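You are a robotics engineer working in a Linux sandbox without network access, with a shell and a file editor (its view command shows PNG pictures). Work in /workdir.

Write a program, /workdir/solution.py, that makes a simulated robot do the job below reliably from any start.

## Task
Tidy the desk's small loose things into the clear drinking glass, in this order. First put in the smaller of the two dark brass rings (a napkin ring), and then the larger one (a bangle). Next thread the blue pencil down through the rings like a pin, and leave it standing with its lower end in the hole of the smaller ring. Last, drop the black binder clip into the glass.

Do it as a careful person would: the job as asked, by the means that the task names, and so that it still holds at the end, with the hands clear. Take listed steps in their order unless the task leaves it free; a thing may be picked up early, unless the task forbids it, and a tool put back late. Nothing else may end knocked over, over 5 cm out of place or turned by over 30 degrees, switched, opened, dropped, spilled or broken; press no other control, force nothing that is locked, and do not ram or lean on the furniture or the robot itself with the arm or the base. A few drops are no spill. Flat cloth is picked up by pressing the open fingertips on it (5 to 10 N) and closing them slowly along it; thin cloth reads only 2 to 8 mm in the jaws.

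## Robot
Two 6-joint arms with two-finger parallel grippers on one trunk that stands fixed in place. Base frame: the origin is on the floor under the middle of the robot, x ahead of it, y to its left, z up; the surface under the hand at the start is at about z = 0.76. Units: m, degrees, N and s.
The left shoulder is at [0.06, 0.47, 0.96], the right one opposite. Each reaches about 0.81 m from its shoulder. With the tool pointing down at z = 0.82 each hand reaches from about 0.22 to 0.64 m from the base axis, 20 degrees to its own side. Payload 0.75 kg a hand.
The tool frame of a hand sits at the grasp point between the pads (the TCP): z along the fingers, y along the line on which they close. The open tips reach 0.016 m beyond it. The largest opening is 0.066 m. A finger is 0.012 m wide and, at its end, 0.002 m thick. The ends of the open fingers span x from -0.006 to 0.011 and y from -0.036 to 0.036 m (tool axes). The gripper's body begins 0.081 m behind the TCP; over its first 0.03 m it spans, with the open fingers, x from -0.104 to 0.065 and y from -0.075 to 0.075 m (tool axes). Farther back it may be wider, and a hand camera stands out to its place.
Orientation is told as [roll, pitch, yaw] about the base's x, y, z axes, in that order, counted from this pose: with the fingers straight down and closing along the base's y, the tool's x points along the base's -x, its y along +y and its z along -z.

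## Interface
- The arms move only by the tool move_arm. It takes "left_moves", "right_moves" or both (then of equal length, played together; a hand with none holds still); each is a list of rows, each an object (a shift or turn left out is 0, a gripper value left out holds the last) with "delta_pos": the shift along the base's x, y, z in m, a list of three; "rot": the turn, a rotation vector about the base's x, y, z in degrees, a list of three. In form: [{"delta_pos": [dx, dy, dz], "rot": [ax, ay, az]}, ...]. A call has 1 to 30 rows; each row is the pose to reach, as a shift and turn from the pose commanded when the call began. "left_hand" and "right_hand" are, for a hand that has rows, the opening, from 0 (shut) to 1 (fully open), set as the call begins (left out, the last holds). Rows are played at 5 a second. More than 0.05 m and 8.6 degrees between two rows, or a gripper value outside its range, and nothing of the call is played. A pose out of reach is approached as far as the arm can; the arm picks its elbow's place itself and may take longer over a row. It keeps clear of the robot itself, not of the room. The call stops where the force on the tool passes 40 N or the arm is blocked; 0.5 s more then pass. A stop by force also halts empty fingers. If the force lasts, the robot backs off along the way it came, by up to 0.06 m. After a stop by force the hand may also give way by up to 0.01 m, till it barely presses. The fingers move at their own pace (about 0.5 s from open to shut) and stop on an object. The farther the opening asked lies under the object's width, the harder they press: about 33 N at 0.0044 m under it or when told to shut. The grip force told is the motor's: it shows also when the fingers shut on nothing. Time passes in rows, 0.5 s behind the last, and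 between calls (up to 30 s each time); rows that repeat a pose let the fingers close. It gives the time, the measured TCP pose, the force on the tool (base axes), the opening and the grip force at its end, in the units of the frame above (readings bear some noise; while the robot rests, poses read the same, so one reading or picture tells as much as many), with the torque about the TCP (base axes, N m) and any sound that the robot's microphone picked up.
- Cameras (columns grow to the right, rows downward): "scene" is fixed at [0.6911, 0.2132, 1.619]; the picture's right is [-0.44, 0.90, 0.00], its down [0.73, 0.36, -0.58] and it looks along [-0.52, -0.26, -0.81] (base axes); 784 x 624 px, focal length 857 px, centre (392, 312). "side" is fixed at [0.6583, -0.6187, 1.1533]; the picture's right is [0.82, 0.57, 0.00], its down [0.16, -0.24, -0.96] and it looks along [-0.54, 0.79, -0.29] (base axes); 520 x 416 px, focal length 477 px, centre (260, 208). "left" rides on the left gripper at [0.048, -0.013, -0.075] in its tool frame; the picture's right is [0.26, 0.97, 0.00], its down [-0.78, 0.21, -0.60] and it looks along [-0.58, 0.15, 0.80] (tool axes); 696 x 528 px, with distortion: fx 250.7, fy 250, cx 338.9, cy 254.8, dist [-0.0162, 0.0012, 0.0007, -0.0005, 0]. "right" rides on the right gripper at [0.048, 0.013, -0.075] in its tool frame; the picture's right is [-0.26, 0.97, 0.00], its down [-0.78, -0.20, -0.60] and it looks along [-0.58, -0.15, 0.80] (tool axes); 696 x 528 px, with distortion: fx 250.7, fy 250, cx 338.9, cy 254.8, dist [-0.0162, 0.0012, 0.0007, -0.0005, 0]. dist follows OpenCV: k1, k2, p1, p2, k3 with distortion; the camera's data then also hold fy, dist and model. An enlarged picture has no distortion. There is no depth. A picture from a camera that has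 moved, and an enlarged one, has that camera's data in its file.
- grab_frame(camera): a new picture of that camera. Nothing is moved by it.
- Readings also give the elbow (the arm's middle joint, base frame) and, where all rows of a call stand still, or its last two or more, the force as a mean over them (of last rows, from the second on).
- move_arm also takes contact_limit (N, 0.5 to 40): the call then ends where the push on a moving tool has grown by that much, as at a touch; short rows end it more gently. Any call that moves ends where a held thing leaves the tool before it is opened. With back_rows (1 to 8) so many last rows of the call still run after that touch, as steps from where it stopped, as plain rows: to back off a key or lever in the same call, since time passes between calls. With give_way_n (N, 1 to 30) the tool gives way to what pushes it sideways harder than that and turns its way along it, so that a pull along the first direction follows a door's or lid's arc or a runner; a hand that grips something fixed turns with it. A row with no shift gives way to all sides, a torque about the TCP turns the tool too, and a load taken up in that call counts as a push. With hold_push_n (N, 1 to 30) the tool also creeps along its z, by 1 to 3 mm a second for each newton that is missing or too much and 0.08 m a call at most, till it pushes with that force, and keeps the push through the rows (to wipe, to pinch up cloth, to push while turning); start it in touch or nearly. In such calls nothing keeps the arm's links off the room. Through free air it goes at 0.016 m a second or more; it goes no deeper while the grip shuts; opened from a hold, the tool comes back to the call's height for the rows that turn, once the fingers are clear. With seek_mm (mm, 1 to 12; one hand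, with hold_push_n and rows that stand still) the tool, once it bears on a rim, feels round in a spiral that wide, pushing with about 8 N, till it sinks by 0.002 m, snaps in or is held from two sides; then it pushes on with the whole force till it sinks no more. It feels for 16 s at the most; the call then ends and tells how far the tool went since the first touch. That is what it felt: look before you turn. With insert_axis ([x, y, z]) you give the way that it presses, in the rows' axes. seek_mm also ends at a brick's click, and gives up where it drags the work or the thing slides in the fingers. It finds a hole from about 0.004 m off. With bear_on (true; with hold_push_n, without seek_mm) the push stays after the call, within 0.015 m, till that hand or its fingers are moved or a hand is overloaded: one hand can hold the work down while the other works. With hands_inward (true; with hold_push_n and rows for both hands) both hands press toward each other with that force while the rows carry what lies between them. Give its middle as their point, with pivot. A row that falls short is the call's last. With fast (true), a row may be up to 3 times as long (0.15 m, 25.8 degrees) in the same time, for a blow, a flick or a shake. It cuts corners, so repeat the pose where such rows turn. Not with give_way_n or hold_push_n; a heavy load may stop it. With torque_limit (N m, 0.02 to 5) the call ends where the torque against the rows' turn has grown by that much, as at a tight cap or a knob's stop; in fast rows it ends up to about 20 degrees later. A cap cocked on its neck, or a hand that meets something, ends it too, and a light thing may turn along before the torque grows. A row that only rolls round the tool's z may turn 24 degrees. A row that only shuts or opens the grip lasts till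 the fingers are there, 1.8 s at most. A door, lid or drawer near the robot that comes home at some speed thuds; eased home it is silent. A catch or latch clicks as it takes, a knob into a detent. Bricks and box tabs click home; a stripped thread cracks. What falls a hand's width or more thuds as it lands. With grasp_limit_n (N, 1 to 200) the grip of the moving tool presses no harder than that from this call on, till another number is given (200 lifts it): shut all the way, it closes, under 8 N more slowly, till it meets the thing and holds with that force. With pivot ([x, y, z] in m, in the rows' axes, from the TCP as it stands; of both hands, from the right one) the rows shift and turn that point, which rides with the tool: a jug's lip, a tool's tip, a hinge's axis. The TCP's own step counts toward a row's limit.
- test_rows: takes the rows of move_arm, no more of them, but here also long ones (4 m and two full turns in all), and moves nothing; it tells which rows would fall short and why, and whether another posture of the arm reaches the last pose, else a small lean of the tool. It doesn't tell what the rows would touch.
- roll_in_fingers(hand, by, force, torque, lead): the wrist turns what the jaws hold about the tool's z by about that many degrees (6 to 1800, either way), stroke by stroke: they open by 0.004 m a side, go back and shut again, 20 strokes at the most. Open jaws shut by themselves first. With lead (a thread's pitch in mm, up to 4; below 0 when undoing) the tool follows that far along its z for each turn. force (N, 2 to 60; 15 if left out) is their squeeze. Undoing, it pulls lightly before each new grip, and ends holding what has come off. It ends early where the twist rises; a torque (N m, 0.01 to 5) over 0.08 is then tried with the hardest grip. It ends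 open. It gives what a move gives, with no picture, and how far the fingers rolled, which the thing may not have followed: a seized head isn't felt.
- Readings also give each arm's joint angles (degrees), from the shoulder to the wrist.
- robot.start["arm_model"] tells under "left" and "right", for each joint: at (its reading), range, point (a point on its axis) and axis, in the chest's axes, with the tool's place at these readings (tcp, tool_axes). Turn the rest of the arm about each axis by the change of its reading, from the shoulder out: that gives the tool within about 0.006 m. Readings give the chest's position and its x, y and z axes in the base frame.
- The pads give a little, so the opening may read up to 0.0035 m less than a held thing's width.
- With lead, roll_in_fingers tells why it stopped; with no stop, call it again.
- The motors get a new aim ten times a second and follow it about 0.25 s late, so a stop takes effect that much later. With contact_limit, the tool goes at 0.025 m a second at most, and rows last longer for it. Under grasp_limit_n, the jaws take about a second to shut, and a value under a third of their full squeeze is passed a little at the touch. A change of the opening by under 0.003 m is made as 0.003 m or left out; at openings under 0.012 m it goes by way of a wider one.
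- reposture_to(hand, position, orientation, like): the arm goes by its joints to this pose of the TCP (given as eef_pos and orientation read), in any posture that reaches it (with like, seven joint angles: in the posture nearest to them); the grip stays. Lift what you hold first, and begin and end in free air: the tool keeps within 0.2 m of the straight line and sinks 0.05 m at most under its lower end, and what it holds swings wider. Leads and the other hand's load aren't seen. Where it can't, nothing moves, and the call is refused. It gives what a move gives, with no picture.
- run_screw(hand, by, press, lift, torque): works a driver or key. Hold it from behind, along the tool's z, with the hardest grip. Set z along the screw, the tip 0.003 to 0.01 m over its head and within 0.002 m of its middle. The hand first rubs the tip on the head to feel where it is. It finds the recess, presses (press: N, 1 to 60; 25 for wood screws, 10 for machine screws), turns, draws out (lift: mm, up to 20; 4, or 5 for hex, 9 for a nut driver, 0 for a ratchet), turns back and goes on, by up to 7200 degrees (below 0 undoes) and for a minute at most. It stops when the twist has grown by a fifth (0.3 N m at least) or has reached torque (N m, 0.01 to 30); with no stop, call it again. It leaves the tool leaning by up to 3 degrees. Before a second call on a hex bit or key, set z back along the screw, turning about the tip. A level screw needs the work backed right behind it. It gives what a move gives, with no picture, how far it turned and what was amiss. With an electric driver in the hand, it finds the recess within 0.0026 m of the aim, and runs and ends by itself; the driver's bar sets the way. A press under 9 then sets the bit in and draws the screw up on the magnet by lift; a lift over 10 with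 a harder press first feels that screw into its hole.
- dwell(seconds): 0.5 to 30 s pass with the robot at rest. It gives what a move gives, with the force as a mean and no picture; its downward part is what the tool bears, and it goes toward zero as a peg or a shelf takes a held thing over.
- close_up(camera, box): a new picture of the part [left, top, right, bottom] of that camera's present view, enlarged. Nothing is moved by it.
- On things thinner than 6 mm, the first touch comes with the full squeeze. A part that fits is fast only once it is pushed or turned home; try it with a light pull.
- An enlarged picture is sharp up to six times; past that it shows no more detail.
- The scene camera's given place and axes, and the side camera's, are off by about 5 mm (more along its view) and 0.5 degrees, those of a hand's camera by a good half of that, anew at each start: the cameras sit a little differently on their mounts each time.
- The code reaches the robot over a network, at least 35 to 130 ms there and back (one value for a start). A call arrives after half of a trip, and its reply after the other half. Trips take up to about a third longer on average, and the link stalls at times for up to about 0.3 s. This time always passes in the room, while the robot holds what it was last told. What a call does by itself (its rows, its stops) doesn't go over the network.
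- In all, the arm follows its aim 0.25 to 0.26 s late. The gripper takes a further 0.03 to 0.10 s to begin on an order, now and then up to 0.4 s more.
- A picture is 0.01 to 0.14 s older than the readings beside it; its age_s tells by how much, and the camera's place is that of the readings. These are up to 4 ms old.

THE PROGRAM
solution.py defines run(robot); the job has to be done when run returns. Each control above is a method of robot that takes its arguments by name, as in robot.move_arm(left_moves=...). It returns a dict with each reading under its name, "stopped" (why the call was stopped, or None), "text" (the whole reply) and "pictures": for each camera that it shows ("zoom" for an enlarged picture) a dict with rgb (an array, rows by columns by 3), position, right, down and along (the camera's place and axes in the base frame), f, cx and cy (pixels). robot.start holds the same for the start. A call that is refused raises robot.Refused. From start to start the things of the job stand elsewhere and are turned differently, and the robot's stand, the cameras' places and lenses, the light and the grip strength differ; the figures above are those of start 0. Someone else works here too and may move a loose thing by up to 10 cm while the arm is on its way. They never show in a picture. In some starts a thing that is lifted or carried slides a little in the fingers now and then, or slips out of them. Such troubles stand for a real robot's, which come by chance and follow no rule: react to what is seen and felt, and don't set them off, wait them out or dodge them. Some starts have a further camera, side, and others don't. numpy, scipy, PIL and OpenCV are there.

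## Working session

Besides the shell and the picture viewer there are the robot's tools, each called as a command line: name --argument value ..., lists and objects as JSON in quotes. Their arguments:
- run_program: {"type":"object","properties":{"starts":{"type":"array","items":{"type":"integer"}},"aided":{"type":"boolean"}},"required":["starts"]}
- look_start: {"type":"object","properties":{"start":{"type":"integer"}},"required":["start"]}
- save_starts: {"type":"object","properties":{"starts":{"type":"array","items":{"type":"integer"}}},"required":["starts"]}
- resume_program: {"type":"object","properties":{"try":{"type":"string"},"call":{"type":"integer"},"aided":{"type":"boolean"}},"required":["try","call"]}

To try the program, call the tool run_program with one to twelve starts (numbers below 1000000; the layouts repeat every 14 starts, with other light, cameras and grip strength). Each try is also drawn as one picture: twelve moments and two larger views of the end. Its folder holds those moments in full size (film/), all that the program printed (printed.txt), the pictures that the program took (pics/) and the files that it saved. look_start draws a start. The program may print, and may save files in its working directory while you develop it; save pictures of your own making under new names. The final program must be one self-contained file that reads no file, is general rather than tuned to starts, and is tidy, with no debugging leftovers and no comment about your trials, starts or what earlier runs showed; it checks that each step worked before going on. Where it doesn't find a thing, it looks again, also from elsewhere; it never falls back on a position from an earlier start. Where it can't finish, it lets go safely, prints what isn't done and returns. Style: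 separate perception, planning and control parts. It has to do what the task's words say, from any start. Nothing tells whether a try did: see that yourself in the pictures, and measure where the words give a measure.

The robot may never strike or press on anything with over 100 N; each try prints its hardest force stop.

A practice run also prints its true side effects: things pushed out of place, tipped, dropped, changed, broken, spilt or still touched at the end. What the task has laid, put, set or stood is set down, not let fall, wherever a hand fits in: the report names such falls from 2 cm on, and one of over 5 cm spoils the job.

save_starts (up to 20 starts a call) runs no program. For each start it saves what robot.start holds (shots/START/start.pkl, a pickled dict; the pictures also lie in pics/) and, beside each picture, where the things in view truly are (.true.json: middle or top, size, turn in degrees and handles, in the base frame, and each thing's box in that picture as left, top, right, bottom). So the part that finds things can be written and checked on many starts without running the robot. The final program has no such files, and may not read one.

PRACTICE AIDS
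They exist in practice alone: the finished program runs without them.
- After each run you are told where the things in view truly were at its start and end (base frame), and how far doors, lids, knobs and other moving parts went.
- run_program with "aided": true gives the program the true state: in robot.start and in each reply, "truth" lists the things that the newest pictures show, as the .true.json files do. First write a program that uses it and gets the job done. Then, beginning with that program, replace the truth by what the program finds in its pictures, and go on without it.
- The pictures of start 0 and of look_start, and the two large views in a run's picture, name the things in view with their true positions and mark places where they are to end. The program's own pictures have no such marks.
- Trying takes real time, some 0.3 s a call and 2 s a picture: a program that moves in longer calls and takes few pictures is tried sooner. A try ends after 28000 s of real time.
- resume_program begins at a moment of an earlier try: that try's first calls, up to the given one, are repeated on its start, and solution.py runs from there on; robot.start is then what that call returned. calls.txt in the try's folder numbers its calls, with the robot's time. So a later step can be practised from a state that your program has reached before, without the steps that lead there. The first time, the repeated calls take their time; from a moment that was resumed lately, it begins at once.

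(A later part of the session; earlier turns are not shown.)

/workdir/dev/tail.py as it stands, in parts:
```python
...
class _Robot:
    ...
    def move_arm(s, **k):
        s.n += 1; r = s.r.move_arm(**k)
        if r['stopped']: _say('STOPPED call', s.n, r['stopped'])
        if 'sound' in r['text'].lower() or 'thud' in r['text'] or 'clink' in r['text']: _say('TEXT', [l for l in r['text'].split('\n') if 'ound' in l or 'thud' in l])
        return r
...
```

View /workdir/v/a.png

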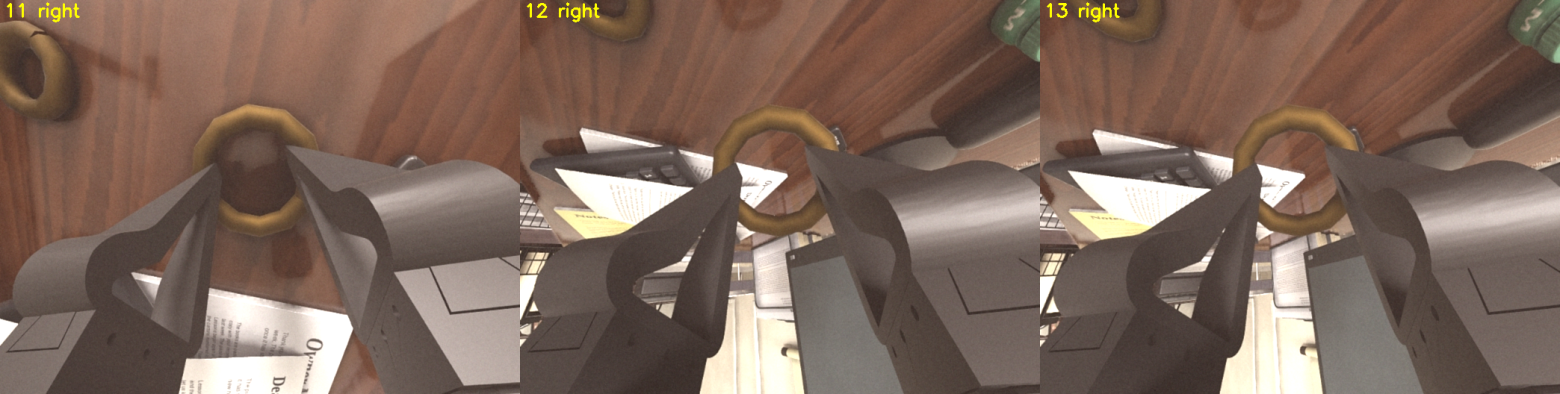

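```bash
cd /workdir; cat > solution.py <<'E'
import numpy as np
def run(robot):
    def show(tag,r): print(tag,r['clock'],r['right_eef_pos'],r['right_finger_gap'],r['right_finger_force'],r['right_wrist_force'],r['stopped'],[l for l in r['text'].split('\n') if not l.startswith(('left','right_','chest','clock','right joints'))])
    show('start',robot.start)
    z=[{'delta_pos':[0,0,0]}]
    r=robot.move_arm(right_moves=z*2,right_hand=0.014/0.066); show('14',r)
    r=robot.move_arm(right_moves=z*5); show('still',r)
    r=robot.move_arm(right_moves=z*2,right_hand=0.014/0.066); show('14',r)
    r=robot.move_arm(right_moves=z*2,right_hand=0.010/0.066); show('10',r)
    r=robot.move_arm(right_moves=z*2,right_hand=0.0); show('0',r)
    r=robot.move_arm(right_moves=z*2,right_hand=0.05/0.066); show('50',r)
    r=robot.move_arm(right_moves=z*2,right_hand=0.0); show('0',r)
E
```

```text
(no output)
```

resume_program --try "015_start12" --call 78

```text
start 12: the program ran to its end; ended at 128 s after 7 calls; force stops 0; side effects: jewel is still touched; picture: runs/016_start12/film.png
truly, at the start (base frame, m): napkin ring middle [0.303, -0.093, 0.766], turned 61.0 degrees; tumbler middle [0.33, 0.1, 0.806], turned -90.0 degrees; brass bangle middle [0.435, -0.122, 0.766], turned -7.0 degrees; pencil middle [0.25, 0.35, 0.764], turned 85.0 degrees; binder clip middle [0.438, 0.054, 0.768], turned -98.0 degrees; lid middle [0.575, 0.13, 0.844], turned -90.0 degrees; lid middle [0.54, 0.07, 0.799], turned -90.0 degrees; vitamin bottle middle [0.575, 0.13, 0.804], turned -90.0 degrees; balm jar middle [0.54, 0.07, 0.781], turned -90.0 degrees; usb stick middle [0.54, -0.1, 0.764], turned -20.0 degrees; monitor middle [0.7, -0.115, 0.975], turned -88.0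 degrees; lid middle [0.67, 0.19, 0.879], turned -90.0 degrees; letter middle [0.41, -0.345, 0.787], its own corners [[0.273, -0.268, 0.79], [0.301, -0.455, 0.77], [0.547, -0.422, 0.789], [0.518, -0.235, 0.766]], 100% lying open; stapled manual middle [0.425, -0.31, 0.763], turned -82.0 degrees; file folder middle [0.55, 0.402, 0.798], turned 58.0 degrees
truly, at the end (base frame, m): napkin ring middle [0.303, -0.093, 0.766], turned 61.0 degrees; tumbler middle [0.33, 0.1, 0.806], turned -90.0 degrees; brass bangle middle [0.447, -0.111, 0.766], turned -9.0 degrees; pencil middle [0.25, 0.35, 0.764], turned 85.0 degrees; binder clip middle [0.438, 0.054, 0.768], turned -98.0 degrees; usb stick middle [0.54, -0.1, 0.764], turned -20.0 degrees; stapled manual middle [0.425, -0.31, 0.763], turned -82.0 degrees; balm jar middle [0.54, 0.07, 0.781], turned -90.0 degrees; lid middle [0.54, 0.07, 0.799], turned -90.0 degrees; letter middle [0.41, -0.345, 0.787], its own corners [[0.273, -0.268, 0.79], [0.301, -0.455, 0.77], [0.547, -0.422, 0.789], [0.518, -0.235, 0.766]], 100% lying open; glasses case middle [0.65, 0.07, 0.78], turned -80.0 degrees; vitamin bottle middle [0.575, 0.13, 0.804], turned -90.0 degrees; lid middle [0.575, 0.13, 0.844], turned -90.0 degrees; keyboard middle [0.445, -0.425, 0.778], turned -52.0 degrees; monitor middle [0.7, -0.115, 0.975], turned -88.0 degrees; file folder middle [0.47, 0.45, 0.764], turned -30.0 degrees
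truly, parts that move: monitor power key slides from 0 (shut) to 3 (open) mm: -0 at the start, -0 to -0 on the way, -0 at the end; keyboard print key slides from 0 (shut) to 3 (open) mm: -0 at the start, -0 to -0 on the way, -0 at the end
start 115.0 [0.4466, -0.1176, 0.7772] 0.0378 0.0 [-9.4, -6.5, 8.3] None []
14 116.0 [0.4474, -0.1166, 0.7772] 0.0375 24.7 [-1.7, -0.8, 6.1] None []
still 117.6 [0.4474, -0.1167, 0.7771] 0.0372 25.3 [0.1, -0.8, 7.4] None []
14 118.5 [0.4474, -0.1167, 0.7771] 0.0372 24.6 [1.2, -0.8, 8.0] None []
10 119.5 [0.4474, -0.1167, 0.7771] 0.0372 25.1 [1.2, -0.9, 6.8] None []
0 120.5 [0.4474, -0.1166, 0.7771] 0.0372 24.9 [0.3, -1.4, 7.7] None []
50 126.2 [0.4474, -0.1166, 0.777] 0.0378 0.1 [-0.1, -2.6, 9.5] None []
0 127.6 [0.4475, -0.1166, 0.7771] 0.0375 24.3 [0.7, -1.8, 9.1] None []
```

```bash
cd /workdir; cat > solution.py <<'E'
import numpy as np
def run(robot):
    def show(tag,r): print(tag,r['clock'],r['right_eef_pos'],r['right_finger_gap'],r['right_finger_force'],r['right_wrist_force'],r['stopped'])
    show('start',robot.start)
    z=[{'delta_pos':[0,0,0]}]
    def g(mm,**k): show(f'{mm} {k}',robot.move_arm(right_moves=z*2,right_hand=mm/66,**k))
    show('lift',robot.move_arm(right_moves=[{'delta_pos':[0,0,0.02]}]*2))
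    r=robot.close_up(camera='right',box=[230,110,470,330])
    g(41); g(37.5); g(34); g(30); g(14)
    r=robot.close_up(camera='right',box=[230,110,470,330])
    g(50); g(14,grasp_limit_n=4); g(0)
    g(50,grasp_limit_n=200); g(66); g(0)
E
```

```text
(no output)
```

resume_program --try "015_start12" --call 78

```text
start 12: the program ran to its end; ended at 143 s after 14 calls; force stops 0; side effects: jewel is still touched; picture: runs/017_start12/film.png
truly, at the start (base frame, m): napkin ring middle [0.303, -0.093, 0.766], turned 61.0 degrees; tumbler middle [0.33, 0.1, 0.806], turned -90.0 degrees; brass bangle middle [0.435, -0.122, 0.766], turned -7.0 degrees; pencil middle [0.25, 0.35, 0.764], turned 85.0 degrees; binder clip middle [0.438, 0.054, 0.768], turned -98.0 degrees; lid middle [0.575, 0.13, 0.844], turned -90.0 degrees; lid middle [0.54, 0.07, 0.799], turned -90.0 degrees; vitamin bottle middle [0.575, 0.13, 0.804], turned -90.0 degrees; balm jar middle [0.54, 0.07, 0.781], turned -90.0 degrees; usb stick middle [0.54, -0.1, 0.764], turned -20.0 degrees; monitor middle [0.7, -0.115, 0.975], turned -88.0 degrees; lid middle [0.67, 0.19, 0.879], turned -90.0 degrees; letter middle [0.41, -0.345, 0.787], its own corners [[0.273, -0.268, 0.79], [0.301, -0.455, 0.77], [0.547, -0.422, 0.789], [0.518, -0.235, 0.766]], 100% lying open; stapled manual middle [0.425, -0.31, 0.763], turned -82.0 degrees; file folder middle [0.55, 0.402, 0.798], turned 58.0 degrees
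truly, at the end (base frame, m): napkin ring middle [0.303, -0.093, 0.766], turned 61.0 degrees; tumbler middle [0.33, 0.1, 0.806], turned -90.0 degrees; brass bangle middle [0.443, -0.113, 0.77], turned -9.0 degrees; pencil middle [0.25, 0.35, 0.764], turned 85.0 degrees; binder clip middle [0.438, 0.054, 0.768], turned -98.0 degrees; usb stick middle [0.54, -0.1, 0.764], turned -20.0 degrees; stapled manual middle [0.425, -0.31, 0.763], turned -82.0 degrees; balm jar middle [0.54, 0.07, 0.781], turned -90.0 degrees; lid middle [0.54, 0.07, 0.799], turned -90.0 degrees; letter middle [0.41, -0.345, 0.787], its own corners [[0.273, -0.268, 0.79], [0.301, -0.455, 0.77], [0.547, -0.422, 0.789], [0.518, -0.235, 0.766]], 100% lying open; glasses case middle [0.65, 0.07, 0.78], turned -80.0 degrees; vitamin bottle middle [0.575, 0.13, 0.804], turned -90.0 degrees; lid middle [0.575, 0.13, 0.844], turned -90.0 degrees; keyboard middle [0.445, -0.425, 0.778], turned -52.0 degrees; monitor middle [0.7, -0.115, 0.975], turned -88.0 degrees; file folder middle [0.47, 0.45, 0.764], turned -30.0 degrees
start 115.0 [0.4466, -0.1176, 0.7772] 0.0378 0.0 [-9.4, -6.5, 8.3] None
lift 116.0 [0.4426, -0.1195, 0.778] 0.0378 0.2 [-0.6, -1.2, -4.9] None
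41 {} 117.0 [0.4425, -0.1198, 0.778] 0.0378 0.2 [1.5, 0.4, -4.7] None
37.5 {} 118.0 [0.4424, -0.1198, 0.7781] 0.0375 23.8 [13.4, 8.6, -4.8] None
34 {} 119.5 [0.4424, -0.1199, 0.7782] 0.0375 15.2 [13.4, 9.5, 0.4] None
30 {} 120.4 [0.4425, -0.1198, 0.7784] 0.0375 25.1 [3.6, 2.9, -0.4] None
14 {} 121.4 [0.4424, -0.1202, 0.7788] 0.0375 24.4 [4.1, 2.1, -0.3] None
50 {} 127.2 [0.4427, -0.1195, 0.7805] 0.0384 0.0 [-2.8, -2.6, -3.5] None
14 {'grasp_limit_n': 4} 128.7 [0.4436, -0.1189, 0.7802] 0.0381 4.5 [4.5, 3.7, -0.3] None
0 {} 129.7 [0.4436, -0.1189, 0.7803] 0.0381 5.4 [4.5, 2.6, 0.1] None
50 {'grasp_limit_n': 200} 135.4 [0.4435, -0.119, 0.781] 0.0384 0.2 [3.4, 2.6, -4.7] None
66 {} 141.2 [0.4436, -0.1191, 0.7818] 0.0384 0.0 [2.6, 1.5, -2.5] None
0 {} 142.7 [0.4436, -0.1191, 0.7819] 0.0381 24.5 [3.6, 2.8, -0.3] None
```

```bash
cd /workdir; ls runs/017_start12/pics | tail; python - <<'E'
import cv2,glob,numpy as np
f=sorted(glob.glob('/workdir/runs/017_start12/pics/*zoom*.png'))
print(f); im=np.hstack([cv2.imread(x) for x in f[-2:]]); cv2.imwrite('/workdir/v/a.png',np.clip(im*1.6,0,255).astype(np.uint8)); print(im.shape)
E
```

```text
096_zoom.json
096_zoom.png
103_zoom.json
103_zoom.png
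['/workdir/runs/017_start12/pics/096_zoom.png', '/workdir/runs/017_start12/pics/103_zoom.png']
(524, 1392, 3)
```

View /workdir/v/a.png

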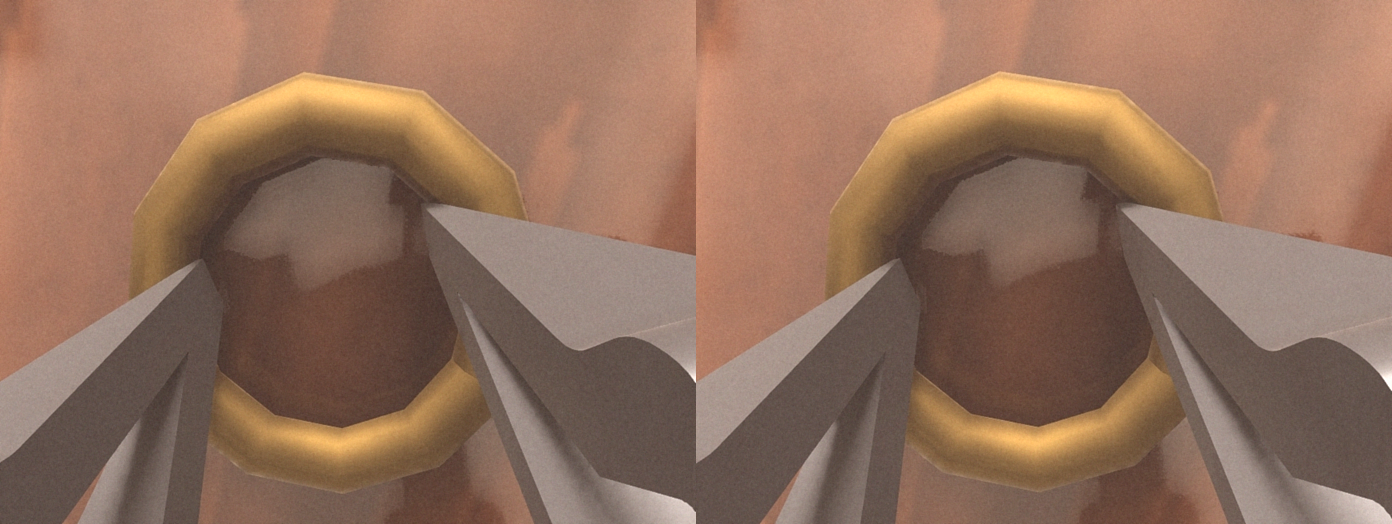

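```bash
cd /workdir; cat > solution.py <<'E'
import numpy as np
def run(robot):
    def show(tag,r): print(tag,r['clock'],r['right_eef_pos'],r['right_orientation'],r['right_finger_gap'],r['right_finger_force'],r['right_wrist_force'],r['stopped'])
    z=[{'delta_pos':[0,0,0]}]
    def g(mm,**k): show(f'{mm} {k}',robot.move_arm(right_moves=z*2,right_hand=mm/66,**k))
    g(14)
    show('press',robot.move_arm(right_moves=[{'delta_pos':[0,0,-0.008]}]*2))
    a=np.radians(300); y=np.array([-np.sin(a),np.cos(a),0])
    for i in range(4):
        show('turn',robot.move_arm(right_moves=[{'delta_pos':[0,0,0],'rot':list(-y*6)}]*2,pivot=[0,0,-0.016]))
E
```

```text
(no output)
```

resume_program --try "015_start12" --call 78

```text
start 12: the program ran to its end; ended at 121 s after 6 calls; force stops 0; side effects: jewel is still touched; picture: runs/018_start12/film.png
truly, at the start (base frame, m): napkin ring middle [0.303, -0.093, 0.766], turned 61.0 degrees; tumbler middle [0.33, 0.1, 0.806], turned -90.0 degrees; brass bangle middle [0.435, -0.122, 0.766], turned -7.0 degrees; pencil middle [0.25, 0.35, 0.764], turned 85.0 degrees; binder clip middle [0.438, 0.054, 0.768], turned -98.0 degrees; lid middle [0.575, 0.13, 0.844], turned -90.0 degrees; lid middle [0.54, 0.07, 0.799], turned -90.0 degrees; vitamin bottle middle [0.575, 0.13, 0.804], turned -90.0 degrees; balm jar middle [0.54, 0.07, 0.781], turned -90.0 degrees; usb stick middle [0.54, -0.1, 0.764], turned -20.0 degrees; monitor middle [0.7, -0.115, 0.975], turned -88.0 degrees; lid middle [0.67, 0.19, 0.879], turned -90.0 degrees; letter middle [0.41, -0.345, 0.787], its own corners [[0.273, -0.268, 0.79], [0.301, -0.455, 0.77], [0.547, -0.422, 0.789], [0.518, -0.235, 0.766]], 100% lying open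; stapled manual middle [0.425, -0.31, 0.763], turned -82.0 degrees; file folder middle [0.55, 0.402, 0.798], turned 58.0 degrees
truly, at the end (base frame, m): napkin ring middle [0.303, -0.093, 0.766], turned 61.0 degrees; tumbler middle [0.33, 0.1, 0.806], turned -90.0 degrees; brass bangle middle [0.449, -0.109, 0.766], turned -9.0 degrees; pencil middle [0.25, 0.35, 0.764], turned 85.0 degrees; binder clip middle [0.438, 0.054, 0.768], turned -98.0 degrees; usb stick middle [0.54, -0.1, 0.764], turned -20.0 degrees; balm jar middle [0.54, 0.07, 0.781], turned -90.0 degrees; lid middle [0.54, 0.07, 0.799], turned -90.0 degrees; stapled manual middle [0.425, -0.31, 0.763], turned -82.0 degrees; letter middle [0.41, -0.345, 0.787], its own corners [[0.273, -0.268, 0.79], [0.301, -0.455, 0.77], [0.547, -0.422, 0.789], [0.518, -0.235, 0.766]], 100% lying open; glasses case middle [0.65, 0.07, 0.78], turned -80.0 degrees; vitamin bottle middle [0.575, 0.13, 0.804], turned -90.0 degrees; lid middle [0.575, 0.13, 0.844], turned -90.0 degrees; keyboard middle [0.445, -0.425, 0.778], turned -52.0 degrees; monitor middle [0.7, -0.115, 0.975], turned -88.0 degrees; file folder middle [0.47, 0.45, 0.764], turned -30.0 degrees
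14 {} 116.0 [0.4474, -0.1166, 0.7772] [-2.3, 22.6, -57.6] 0.0375 24.7 [-1.7, -0.8, 6.1] None
press 117.0 [0.4482, -0.1155, 0.777] [-1.9, 22.8, -57.8] 0.0372 25.9 [-10.6, -8.4, 13.8] None
turn 117.9 [0.4485, -0.1147, 0.7775] [-2.2, 17.4, -58.1] 0.0369 24.9 [-7.6, -9.1, 17.8] None
turn 118.9 [0.4492, -0.1136, 0.7787] [-2.1, 11.2, -58.1] 0.0363 25.1 [-6.5, -7.9, 18.0] None
turn 119.9 [0.4489, -0.1131, 0.78] [-2.0, 4.9, -57.9] 0.036 25.4 [-17.3, -17.2, 16.1] None
turn 120.8 [0.4492, -0.1118, 0.7816] [-2.0, -1.3, -58.0] 0.0357 24.7 [-16.5, -19.0, 17.3] None
```

```bash
cd /workdir; tail -3 runs/018_start12/calls.txt; cat >> solution.py <<'E'
    g(40); g(14); g(50); g(14)
    show('lift',robot.move_arm(right_moves=[{'delta_pos':[0,0,0.04]}]*2))
E
```

```text
82 118.9 s move_arm
83 119.9 s move_arm
84 120.8 s move_arm
```

resume_program --try "015_start12" --call 78

```text
start 12: the program ran to its end; ended at 131 s after 11 calls; force stops 0; side effects: jewel is still touched; picture: runs/019_start12/film.png
truly, at the start (base frame, m): napkin ring middle [0.303, -0.093, 0.766], turned 61.0 degrees; tumbler middle [0.33, 0.1, 0.806], turned -90.0 degrees; brass bangle middle [0.435, -0.122, 0.766], turned -7.0 degrees; pencil middle [0.25, 0.35, 0.764], turned 85.0 degrees; binder clip middle [0.438, 0.054, 0.768], turned -98.0 degrees; lid middle [0.575, 0.13, 0.844], turned -90.0 degrees; lid middle [0.54, 0.07, 0.799], turned -90.0 degrees; vitamin bottle middle [0.575, 0.13, 0.804], turned -90.0 degrees; balm jar middle [0.54, 0.07, 0.781], turned -90.0 degrees; usb stick middle [0.54, -0.1, 0.764], turned -20.0 degrees; monitor middle [0.7, -0.115, 0.975], turned -88.0 degrees; lid middle [0.67, 0.19, 0.879], turned -90.0 degrees; letter middle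 [0.41, -0.345, 0.787], its own corners [[0.273, -0.268, 0.79], [0.301, -0.455, 0.77], [0.547, -0.422, 0.789], [0.518, -0.235, 0.766]], 100% lying open; stapled manual middle [0.425, -0.31, 0.763], turned -82.0 degrees; file folder middle [0.55, 0.402, 0.798], turned 58.0 degrees
truly, at the end (base frame, m): napkin ring middle [0.303, -0.093, 0.766], turned 61.0 degrees; tumbler middle [0.33, 0.1, 0.806], turned -90.0 degrees; brass bangle middle [0.439, -0.115, 0.772], turned -9.0 degrees; pencil middle [0.25, 0.35, 0.764], turned 85.0 degrees; binder clip middle [0.438, 0.054, 0.768], turned -98.0 degrees; usb stick middle [0.54, -0.1, 0.764], turned -20.0 degrees; stapled manual middle [0.425, -0.31, 0.763], turned -82.0 degrees; balm jar middle [0.54, 0.07, 0.781], turned -90.0 degrees; lid middle [0.54, 0.07, 0.799], turned -90.0 degrees; letter middle [0.41, -0.345, 0.787], its own corners [[0.273, -0.268, 0.79], [0.301, -0.455, 0.77], [0.547, -0.422, 0.789], [0.518, -0.235, 0.766]], 100% lying open; vitamin bottle middle [0.575, 0.13, 0.804], turned -90.0 degrees; glasses case middle [0.65, 0.07, 0.78], turned -80.0 degrees; lid middle [0.575, 0.13, 0.844], turned -90.0 degrees; keyboard middle [0.445, -0.425, 0.778], turned -52.0 degrees; monitor middle [0.7, -0.115, 0.975], turned -88.0 degrees; file folder middle [0.47, 0.45, 0.764], turned -30.0 degrees
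14 {} 116.0 [0.4474, -0.1166, 0.7772] [-2.3, 22.6, -57.6] 0.0375 24.7 [-1.7, -0.8, 6.1] None
press 117.0 [0.4482, -0.1155, 0.777] [-1.9, 22.8, -57.8] 0.0372 25.9 [-10.6, -8.4, 13.8] None
turn 117.9 [0.4485, -0.1147, 0.7775] [-2.2, 17.4, -58.1] 0.0369 24.9 [-7.6, -9.1, 17.8] None
turn 118.9 [0.4492, -0.1136, 0.7787] [-2.1, 11.2, -58.1] 0.0363 25.1 [-6.5, -7.9, 18.0] None
turn 119.9 [0.4489, -0.1131, 0.78] [-2.0, 4.9, -57.9] 0.036 25.4 [-17.3, -17.2, 16.1] None
turn 120.8 [0.4492, -0.1118, 0.7816] [-2.0, -1.3, -58.0] 0.0357 24.7 [-16.5, -19.0, 17.3] None
40 {} 122.0 [0.4493, -0.1115, 0.7817] [-2.0, -1.4, -57.9] 0.0363 0.0 [-14.6, -17.6, 18.0] None
14 {} 123.1 [0.4494, -0.1115, 0.7817] [-2.0, -1.5, -57.9] 0.0357 24.7 [-5.7, -8.1, 17.8] None
50 {} 128.9 [0.4496, -0.1109, 0.7817] [-1.9, -1.5, -57.8] 0.0366 0.1 [-4.8, -7.9, 17.7] None
14 {} 130.1 [0.4497, -0.1108, 0.7818] [-1.9, -1.6, -57.8] 0.036 24.1 [-5.8, -9.0, 18.2] None
lift 131.0 [0.4393, -0.1165, 0.7864] [-5.5, -2.3, -57.8] 0.0357 23.6 [-5.0, -5.7, -5.4] None
```

```bash
cd /workdir && ls && wc -l src/*.py dev/*.py && cat src/00_base.py
```

```text
dev
mont.py
pics
runs
shots
solution.py
src
start0
tab.py
v
   243 src/00_base.py
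   163 src/10_camera.py
   295 src/20_things.py
   229 src/25_room.py
    48 src/27_watch.py
   318 src/30_plan.py
   119 src/40_control.py
   221 src/50_job.py
    56 dev/collect.py
    32 dev/ctl0.py
    11 dev/data.py
    38 dev/env.py
    24 dev/feat.py
    32 dev/kin0.py
    22 dev/lay.py
    41 dev/lib0.py
    21 dev/lp.py
     5 dev/mkrooms.py
     9 dev/plot.py
    19 dev/rec.py
    13 dev/t1.py
    22 dev/t2.py
    21 dev/t3.py
    16 dev/t4.py
    23 dev/t5.py
     9 dev/t6.py
    10 dev/t7.py
    82 dev/tail.py
    25 dev/tips.py
    24 dev/tips2.py
    47 dev/tp.py
    14 dev/x1.py
  2252 total
"""Put two brass rings, a pencil and a binder clip into a drinking glass.

The parts of this file: geometry, perception, planning, control, and the job itself.
Lengths are in metres and angles in degrees, in the robot's base frame.
"""
import copy
from dataclasses import dataclass, field, replace
from functools import partial

import cv2
import numpy as np
from scipy import ndimage
from scipy.optimize import least_squares
from scipy.spatial import cKDTree
from scipy.spatial.transform import Rotation

# ======================================================================================
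# Geometry
# ======================================================================================

UP = np.array([0.0, 0.0, 1.0])
LEVEL = np.array([1.0, 1.0, 0.0])
TOOL_DOWN = np.diag([-1.0, 1.0, -1.0])
DESK_Z = 0.76

FULL_GAP = 0.066
TIP = np.array([0.0025, 0.0, 0.016])

RING, BANGLE, PENCIL, CLIP, GLASS = "napkin ring", "bangle", "pencil", "binder clip", "glass"
RADIUS = {RING: 0.0196, BANGLE: 0.0294, GLASS: 0.0387}
TUBE = 0.006
RIM_Z = DESK_Z + 0.092
FLOOR_Z = DESK_Z + 0.012
PENCIL_LENGTH = 0.172
PENCIL_BLUE = (0.016, 0.150)
REST_Z = {RING: DESK_Z + TUBE, BANGLE: DESK_Z + TUBE, PENCIL: DESK_Z + 0.004, CLIP: DESK_Z + 0.006,
          GLASS: RIM_Z - 0.001}


def unit(v):
    v = np.asarray(v, float)
    return v / np.maximum(np.linalg.norm(v, axis=-1, keepdims=True), 1e-12)


def norm(v):
    return float(np.linalg.norm(v))


def turn(rotvec):
    """The rotation matrix of a rotation vector."""
    return Rotation.from_rotvec(np.asarray(rotvec, float), degrees=True).as_matrix()


def turn_between(first, second):
    """The rotation vector that takes one orientation to another."""
    return Rotation.from_matrix(second @ first.T).as_rotvec(degrees=True)


def heading(azimuth):
    """The level unit vector of an azimuth."""
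    a = np.radians(azimuth)
    return np.stack([np.cos(a), np.sin(a), np.zeros_like(a)], axis=-1)


def azimuth_of(v):
    return float(np.degrees(np.arctan2(v[1], v[0])))


def angle_between(a, b):
    return float(np.degrees(np.arccos(np.clip(unit(a) @ unit(b), -1, 1))))


def at_height(point, z):
    return point * LEVEL + np.multiply.outer(z, UP)


def aimed(axes, way, wanted):
    """Tool axes, turned as little as need be for a direction in them to lie along a direction in the room."""
    now = axes @ way
    angle = np.degrees(np.arccos(np.clip(now @ wanted, -1, 1)))
    return turn(unit(np.cross(now, wanted)) * angle[..., None]) @ axes


def axis_turn(axis, angle):
    """Rotation matrices about a base axis (0, 1 or 2), for one angle or an array of them."""
    a = np.radians(np.asarray(angle, float))
    i, j = (axis + 1) % 3, (axis + 2) % 3
    m = np.zeros(a.shape + (3, 3))
    m[..., axis, axis] = 1
    m[..., i, i] = m[..., j, j] = np.cos(a)
    m[..., j, i] = np.sin(a)
    m[..., i, j] = -np.sin(a)
    return m


def tool_axes(yaw, pitch):
    """The tool's axes with its camera facing an azimuth, and its fingers raised that way from straight down."""
    return axis_turn(2, yaw) @ axis_turn(1, -np.asarray(pitch, float)) @ TOOL_DOWN


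def finger_edge(back, gap, x_side, y_side, outer=True):
    """Points on one long edge of a finger, so far back from its tip, in tool axes."""
    wide = 0.005 + 0.26 * np.minimum(back, 0.07)
    thick = 0.0035 + (0.33 if x_side else 0.44) * np.minimum(back, 0.055) if outer else 0.06 * back
    return np.stack([TIP[0] + x_side * wide, y_side * (gap / 2 + thick), TIP[2] - back], axis=-1)


def circle(radius, count):
    return radius * heading(np.arange(count) * 360.0 / count)


def tipped(tilts):
    """The rotation matrices of level rotation vectors, which are given as rows of (x, y)."""
    return turn(np.column_stack([tilts, np.zeros(len(tilts))]))


@dataclass
class Thing:
    """Where a thing is.

    The point is the centre of a ring, of the glass's rim or of the clip's body, or the pencil's tip.
    The way is a ring's axis, the way the pencil points, or the way the clip's handles point.
    """
    kind: str
    point: np.ndarray
    way: np.ndarray = field(default_factory=UP.copy)
    score: float = 0.0

    def placed(self, pos, axes):
        """A thing given in tool axes, in the room."""
        return replace(self, point=pos + axes @ self.point, way=axes @ self.way)

    def held(self, pos, axes):
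        """A thing given in the room, in tool axes."""
        return replace(self, point=(self.point - pos) @ axes, way=self.way @ axes)

    def frame(self):
        """Axes whose third is the thing's way."""
        first = unit(np.cross([0.3, 0.95, 0.1], self.way))
        return np.column_stack([first, np.cross(self.way, first), self.way])

    def spine(self):
        """The centres of a chain of balls that fills the thing, and the balls' radius."""
        if self.kind == PENCIL:
            return self.point - np.linspace(0, PENCIL_LENGTH, 18)[:, None] * self.way, 0.005
        if self.kind == CLIP:
            return self.point + np.linspace(0, 0.032, 4)[:, None] * self.way, 0.015
        return self.point + circle(RADIUS[self.kind], 16) @ self.frame().T, TUBE

    def middle(self):
        return self.point - (self.kind == PENCIL) * PENCIL_LENGTH / 2 * self.way

    def apart(self, other):
        """How far the parts of a thing on the desk lie from where they do in another sighting, at most."""
        return float(np.linalg.norm((self.spine()[0] - other.spine()[0])[:, :2], axis=1).max())

    def distance(self, points):
        """How far some points are from the thing's surface."""
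        centres, radius = self.spine()
        along = (points - self.point) @ self.way
        out = np.linalg.norm(points - self.point - along[..., None] * self.way, axis=-1)
        if self.kind in RADIUS:
            return np.hypot(out - RADIUS[self.kind], along) - radius
        ends = (centres - self.point) @ self.way
        return np.hypot(out, along - np.clip(along, ends.min(), ends.max())) - radius


class Kinematics:
    """One arm: waist, shoulder, elbow, forearm roll, wrist pitch and wrist roll.

    The hand truly lies a little off its readings: turned by the skew, and shifted by the offset.
    """

    JOINTS = [0, 1, 3, 4, 5, 6]
    FLANGE = np.array([[0.0, 0.0, 1.0], [0.0, 1.0, 0.0], [-1.0, 0.0, 0.0]])

    def __init__(self, model, chest):
        points = np.array(model["point"])
        shoulder, elbow, wrist = points[1], points[3], points[5]
        self.shoulder = shoulder + np.round(chest, 3)
        self.upper = norm(elbow - shoulder)
        self.fore = norm(wrist - elbow)
        self.hand = norm(np.array(model["tcp"]) - wrist)
        self.crank = angle_between(elbow - shoulder, UP) - model["at"][1]
        spin = np.sign(model["axis"][0][2])
        self.signs = np.array([spin, 1, 1, spin, 1, spin])
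        self.limits = np.sort(np.array(model["range"])[self.JOINTS] * self.signs[:, None])
        self.skew, self.offset = np.eye(3), np.zeros(3)

    def from_reading(self, angles):
        return np.array(angles)[self.JOINTS] * self.signs

    def chain(self, q):
        """Elbow, wrist, TCP and tool axes for joint angles, as the robot reckons them."""
        q = np.asarray(q, float)
        waist = axis_turn(2, q[..., 0])
        elbow = self.shoulder + self.upper * (waist @ axis_turn(1, q[..., 1] + self.crank))[..., 2]
        fore = waist @ axis_turn(1, q[..., 1] + q[..., 2] - 90)
        wrist = elbow + self.fore * fore[..., 0]
        axes = fore @ axis_turn(0, q[..., 3]) @ axis_turn(1, q[..., 4]) @ axis_turn(0, q[..., 5]) @ self.FLANGE
        return elbow, wrist, wrist + self.hand * axes[..., 2], axes

    def corrected(self, pos, axes):
        return pos + self.offset, self.skew @ axes

    def pose(self, q):
        return self.corrected(*self.chain(q)[2:])

    def to_wrist(self, pos, axes):
        return pos - self.offset - self.hand * axes[..., 2] @ self.skew - self.shoulder

    def stretch(self, pos, axes):
        """The wrist's distance from the shoulder, as a share of the most that it can be."""
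        return np.linalg.norm(self.to_wrist(pos, axes), axis=-1) / (self.upper + self.fore)

    def within_reach(self, pos, axes):
        """The place nearest to a given one, at its height, that the arm reaches with ease."""
        w = self.to_wrist(pos, axes)
        most = np.sqrt(np.maximum((0.985 * (self.upper + self.fore)) ** 2 - w[..., 2] ** 2, 0.04))
        return pos - unit(w * LEVEL) * np.maximum(np.hypot(w[..., 0], w[..., 1]) - most, 0)[..., None]

    def joints(self, pos, axes):
        """Joint angles for a pose, with the elbow up and the wrist bent down; the arm is straight if out of reach."""
        w = self.to_wrist(pos, axes)
        d = np.clip(np.linalg.norm(w, axis=-1), 0.05, 0.9995 * (self.upper + self.fore))
        lift = np.degrees(np.arccos((self.upper ** 2 + d ** 2 - self.fore ** 2) / (2 * self.upper * d)))
        inner = np.degrees(np.arccos((self.upper ** 2 + self.fore ** 2 - d ** 2) / (2 * self.upper * self.fore)))
        waist = np.degrees(np.arctan2(w[..., 1], w[..., 0]))
        shoulder = np.degrees(np.arctan2(np.hypot(w[..., 0], w[..., 1]), w[..., 2])) - lift - self.crank
        elbow = 180 - inner + self.crank
        fore = axis_turn(2, waist) @ axis_turn(1, shoulder + elbow - 90)
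        m = np.swapaxes(fore, -1, -2) @ self.skew.T @ axes @ self.FLANGE.T
        wrist = np.degrees([np.arctan2(m[..., 1, 0], -m[..., 2, 0]), np.arccos(np.clip(m[..., 0, 0], -1, 1)),
                            np.arctan2(m[..., 0, 1], m[..., 0, 2])])
        return np.stack([waist, shoulder, elbow, *wrist], axis=-1)

    def jacobian(self, q):
        """Shift of the TCP and turn of the tool per degree of each joint."""
        pos, axes = self.pose(q)
        moved, turned = self.pose(q + 0.01 * np.eye(6))
        spins = Rotation.from_matrix(turned @ axes.T).as_rotvec(degrees=True)
        return (moved - pos).T / 0.01, spins.T / 0.01
```

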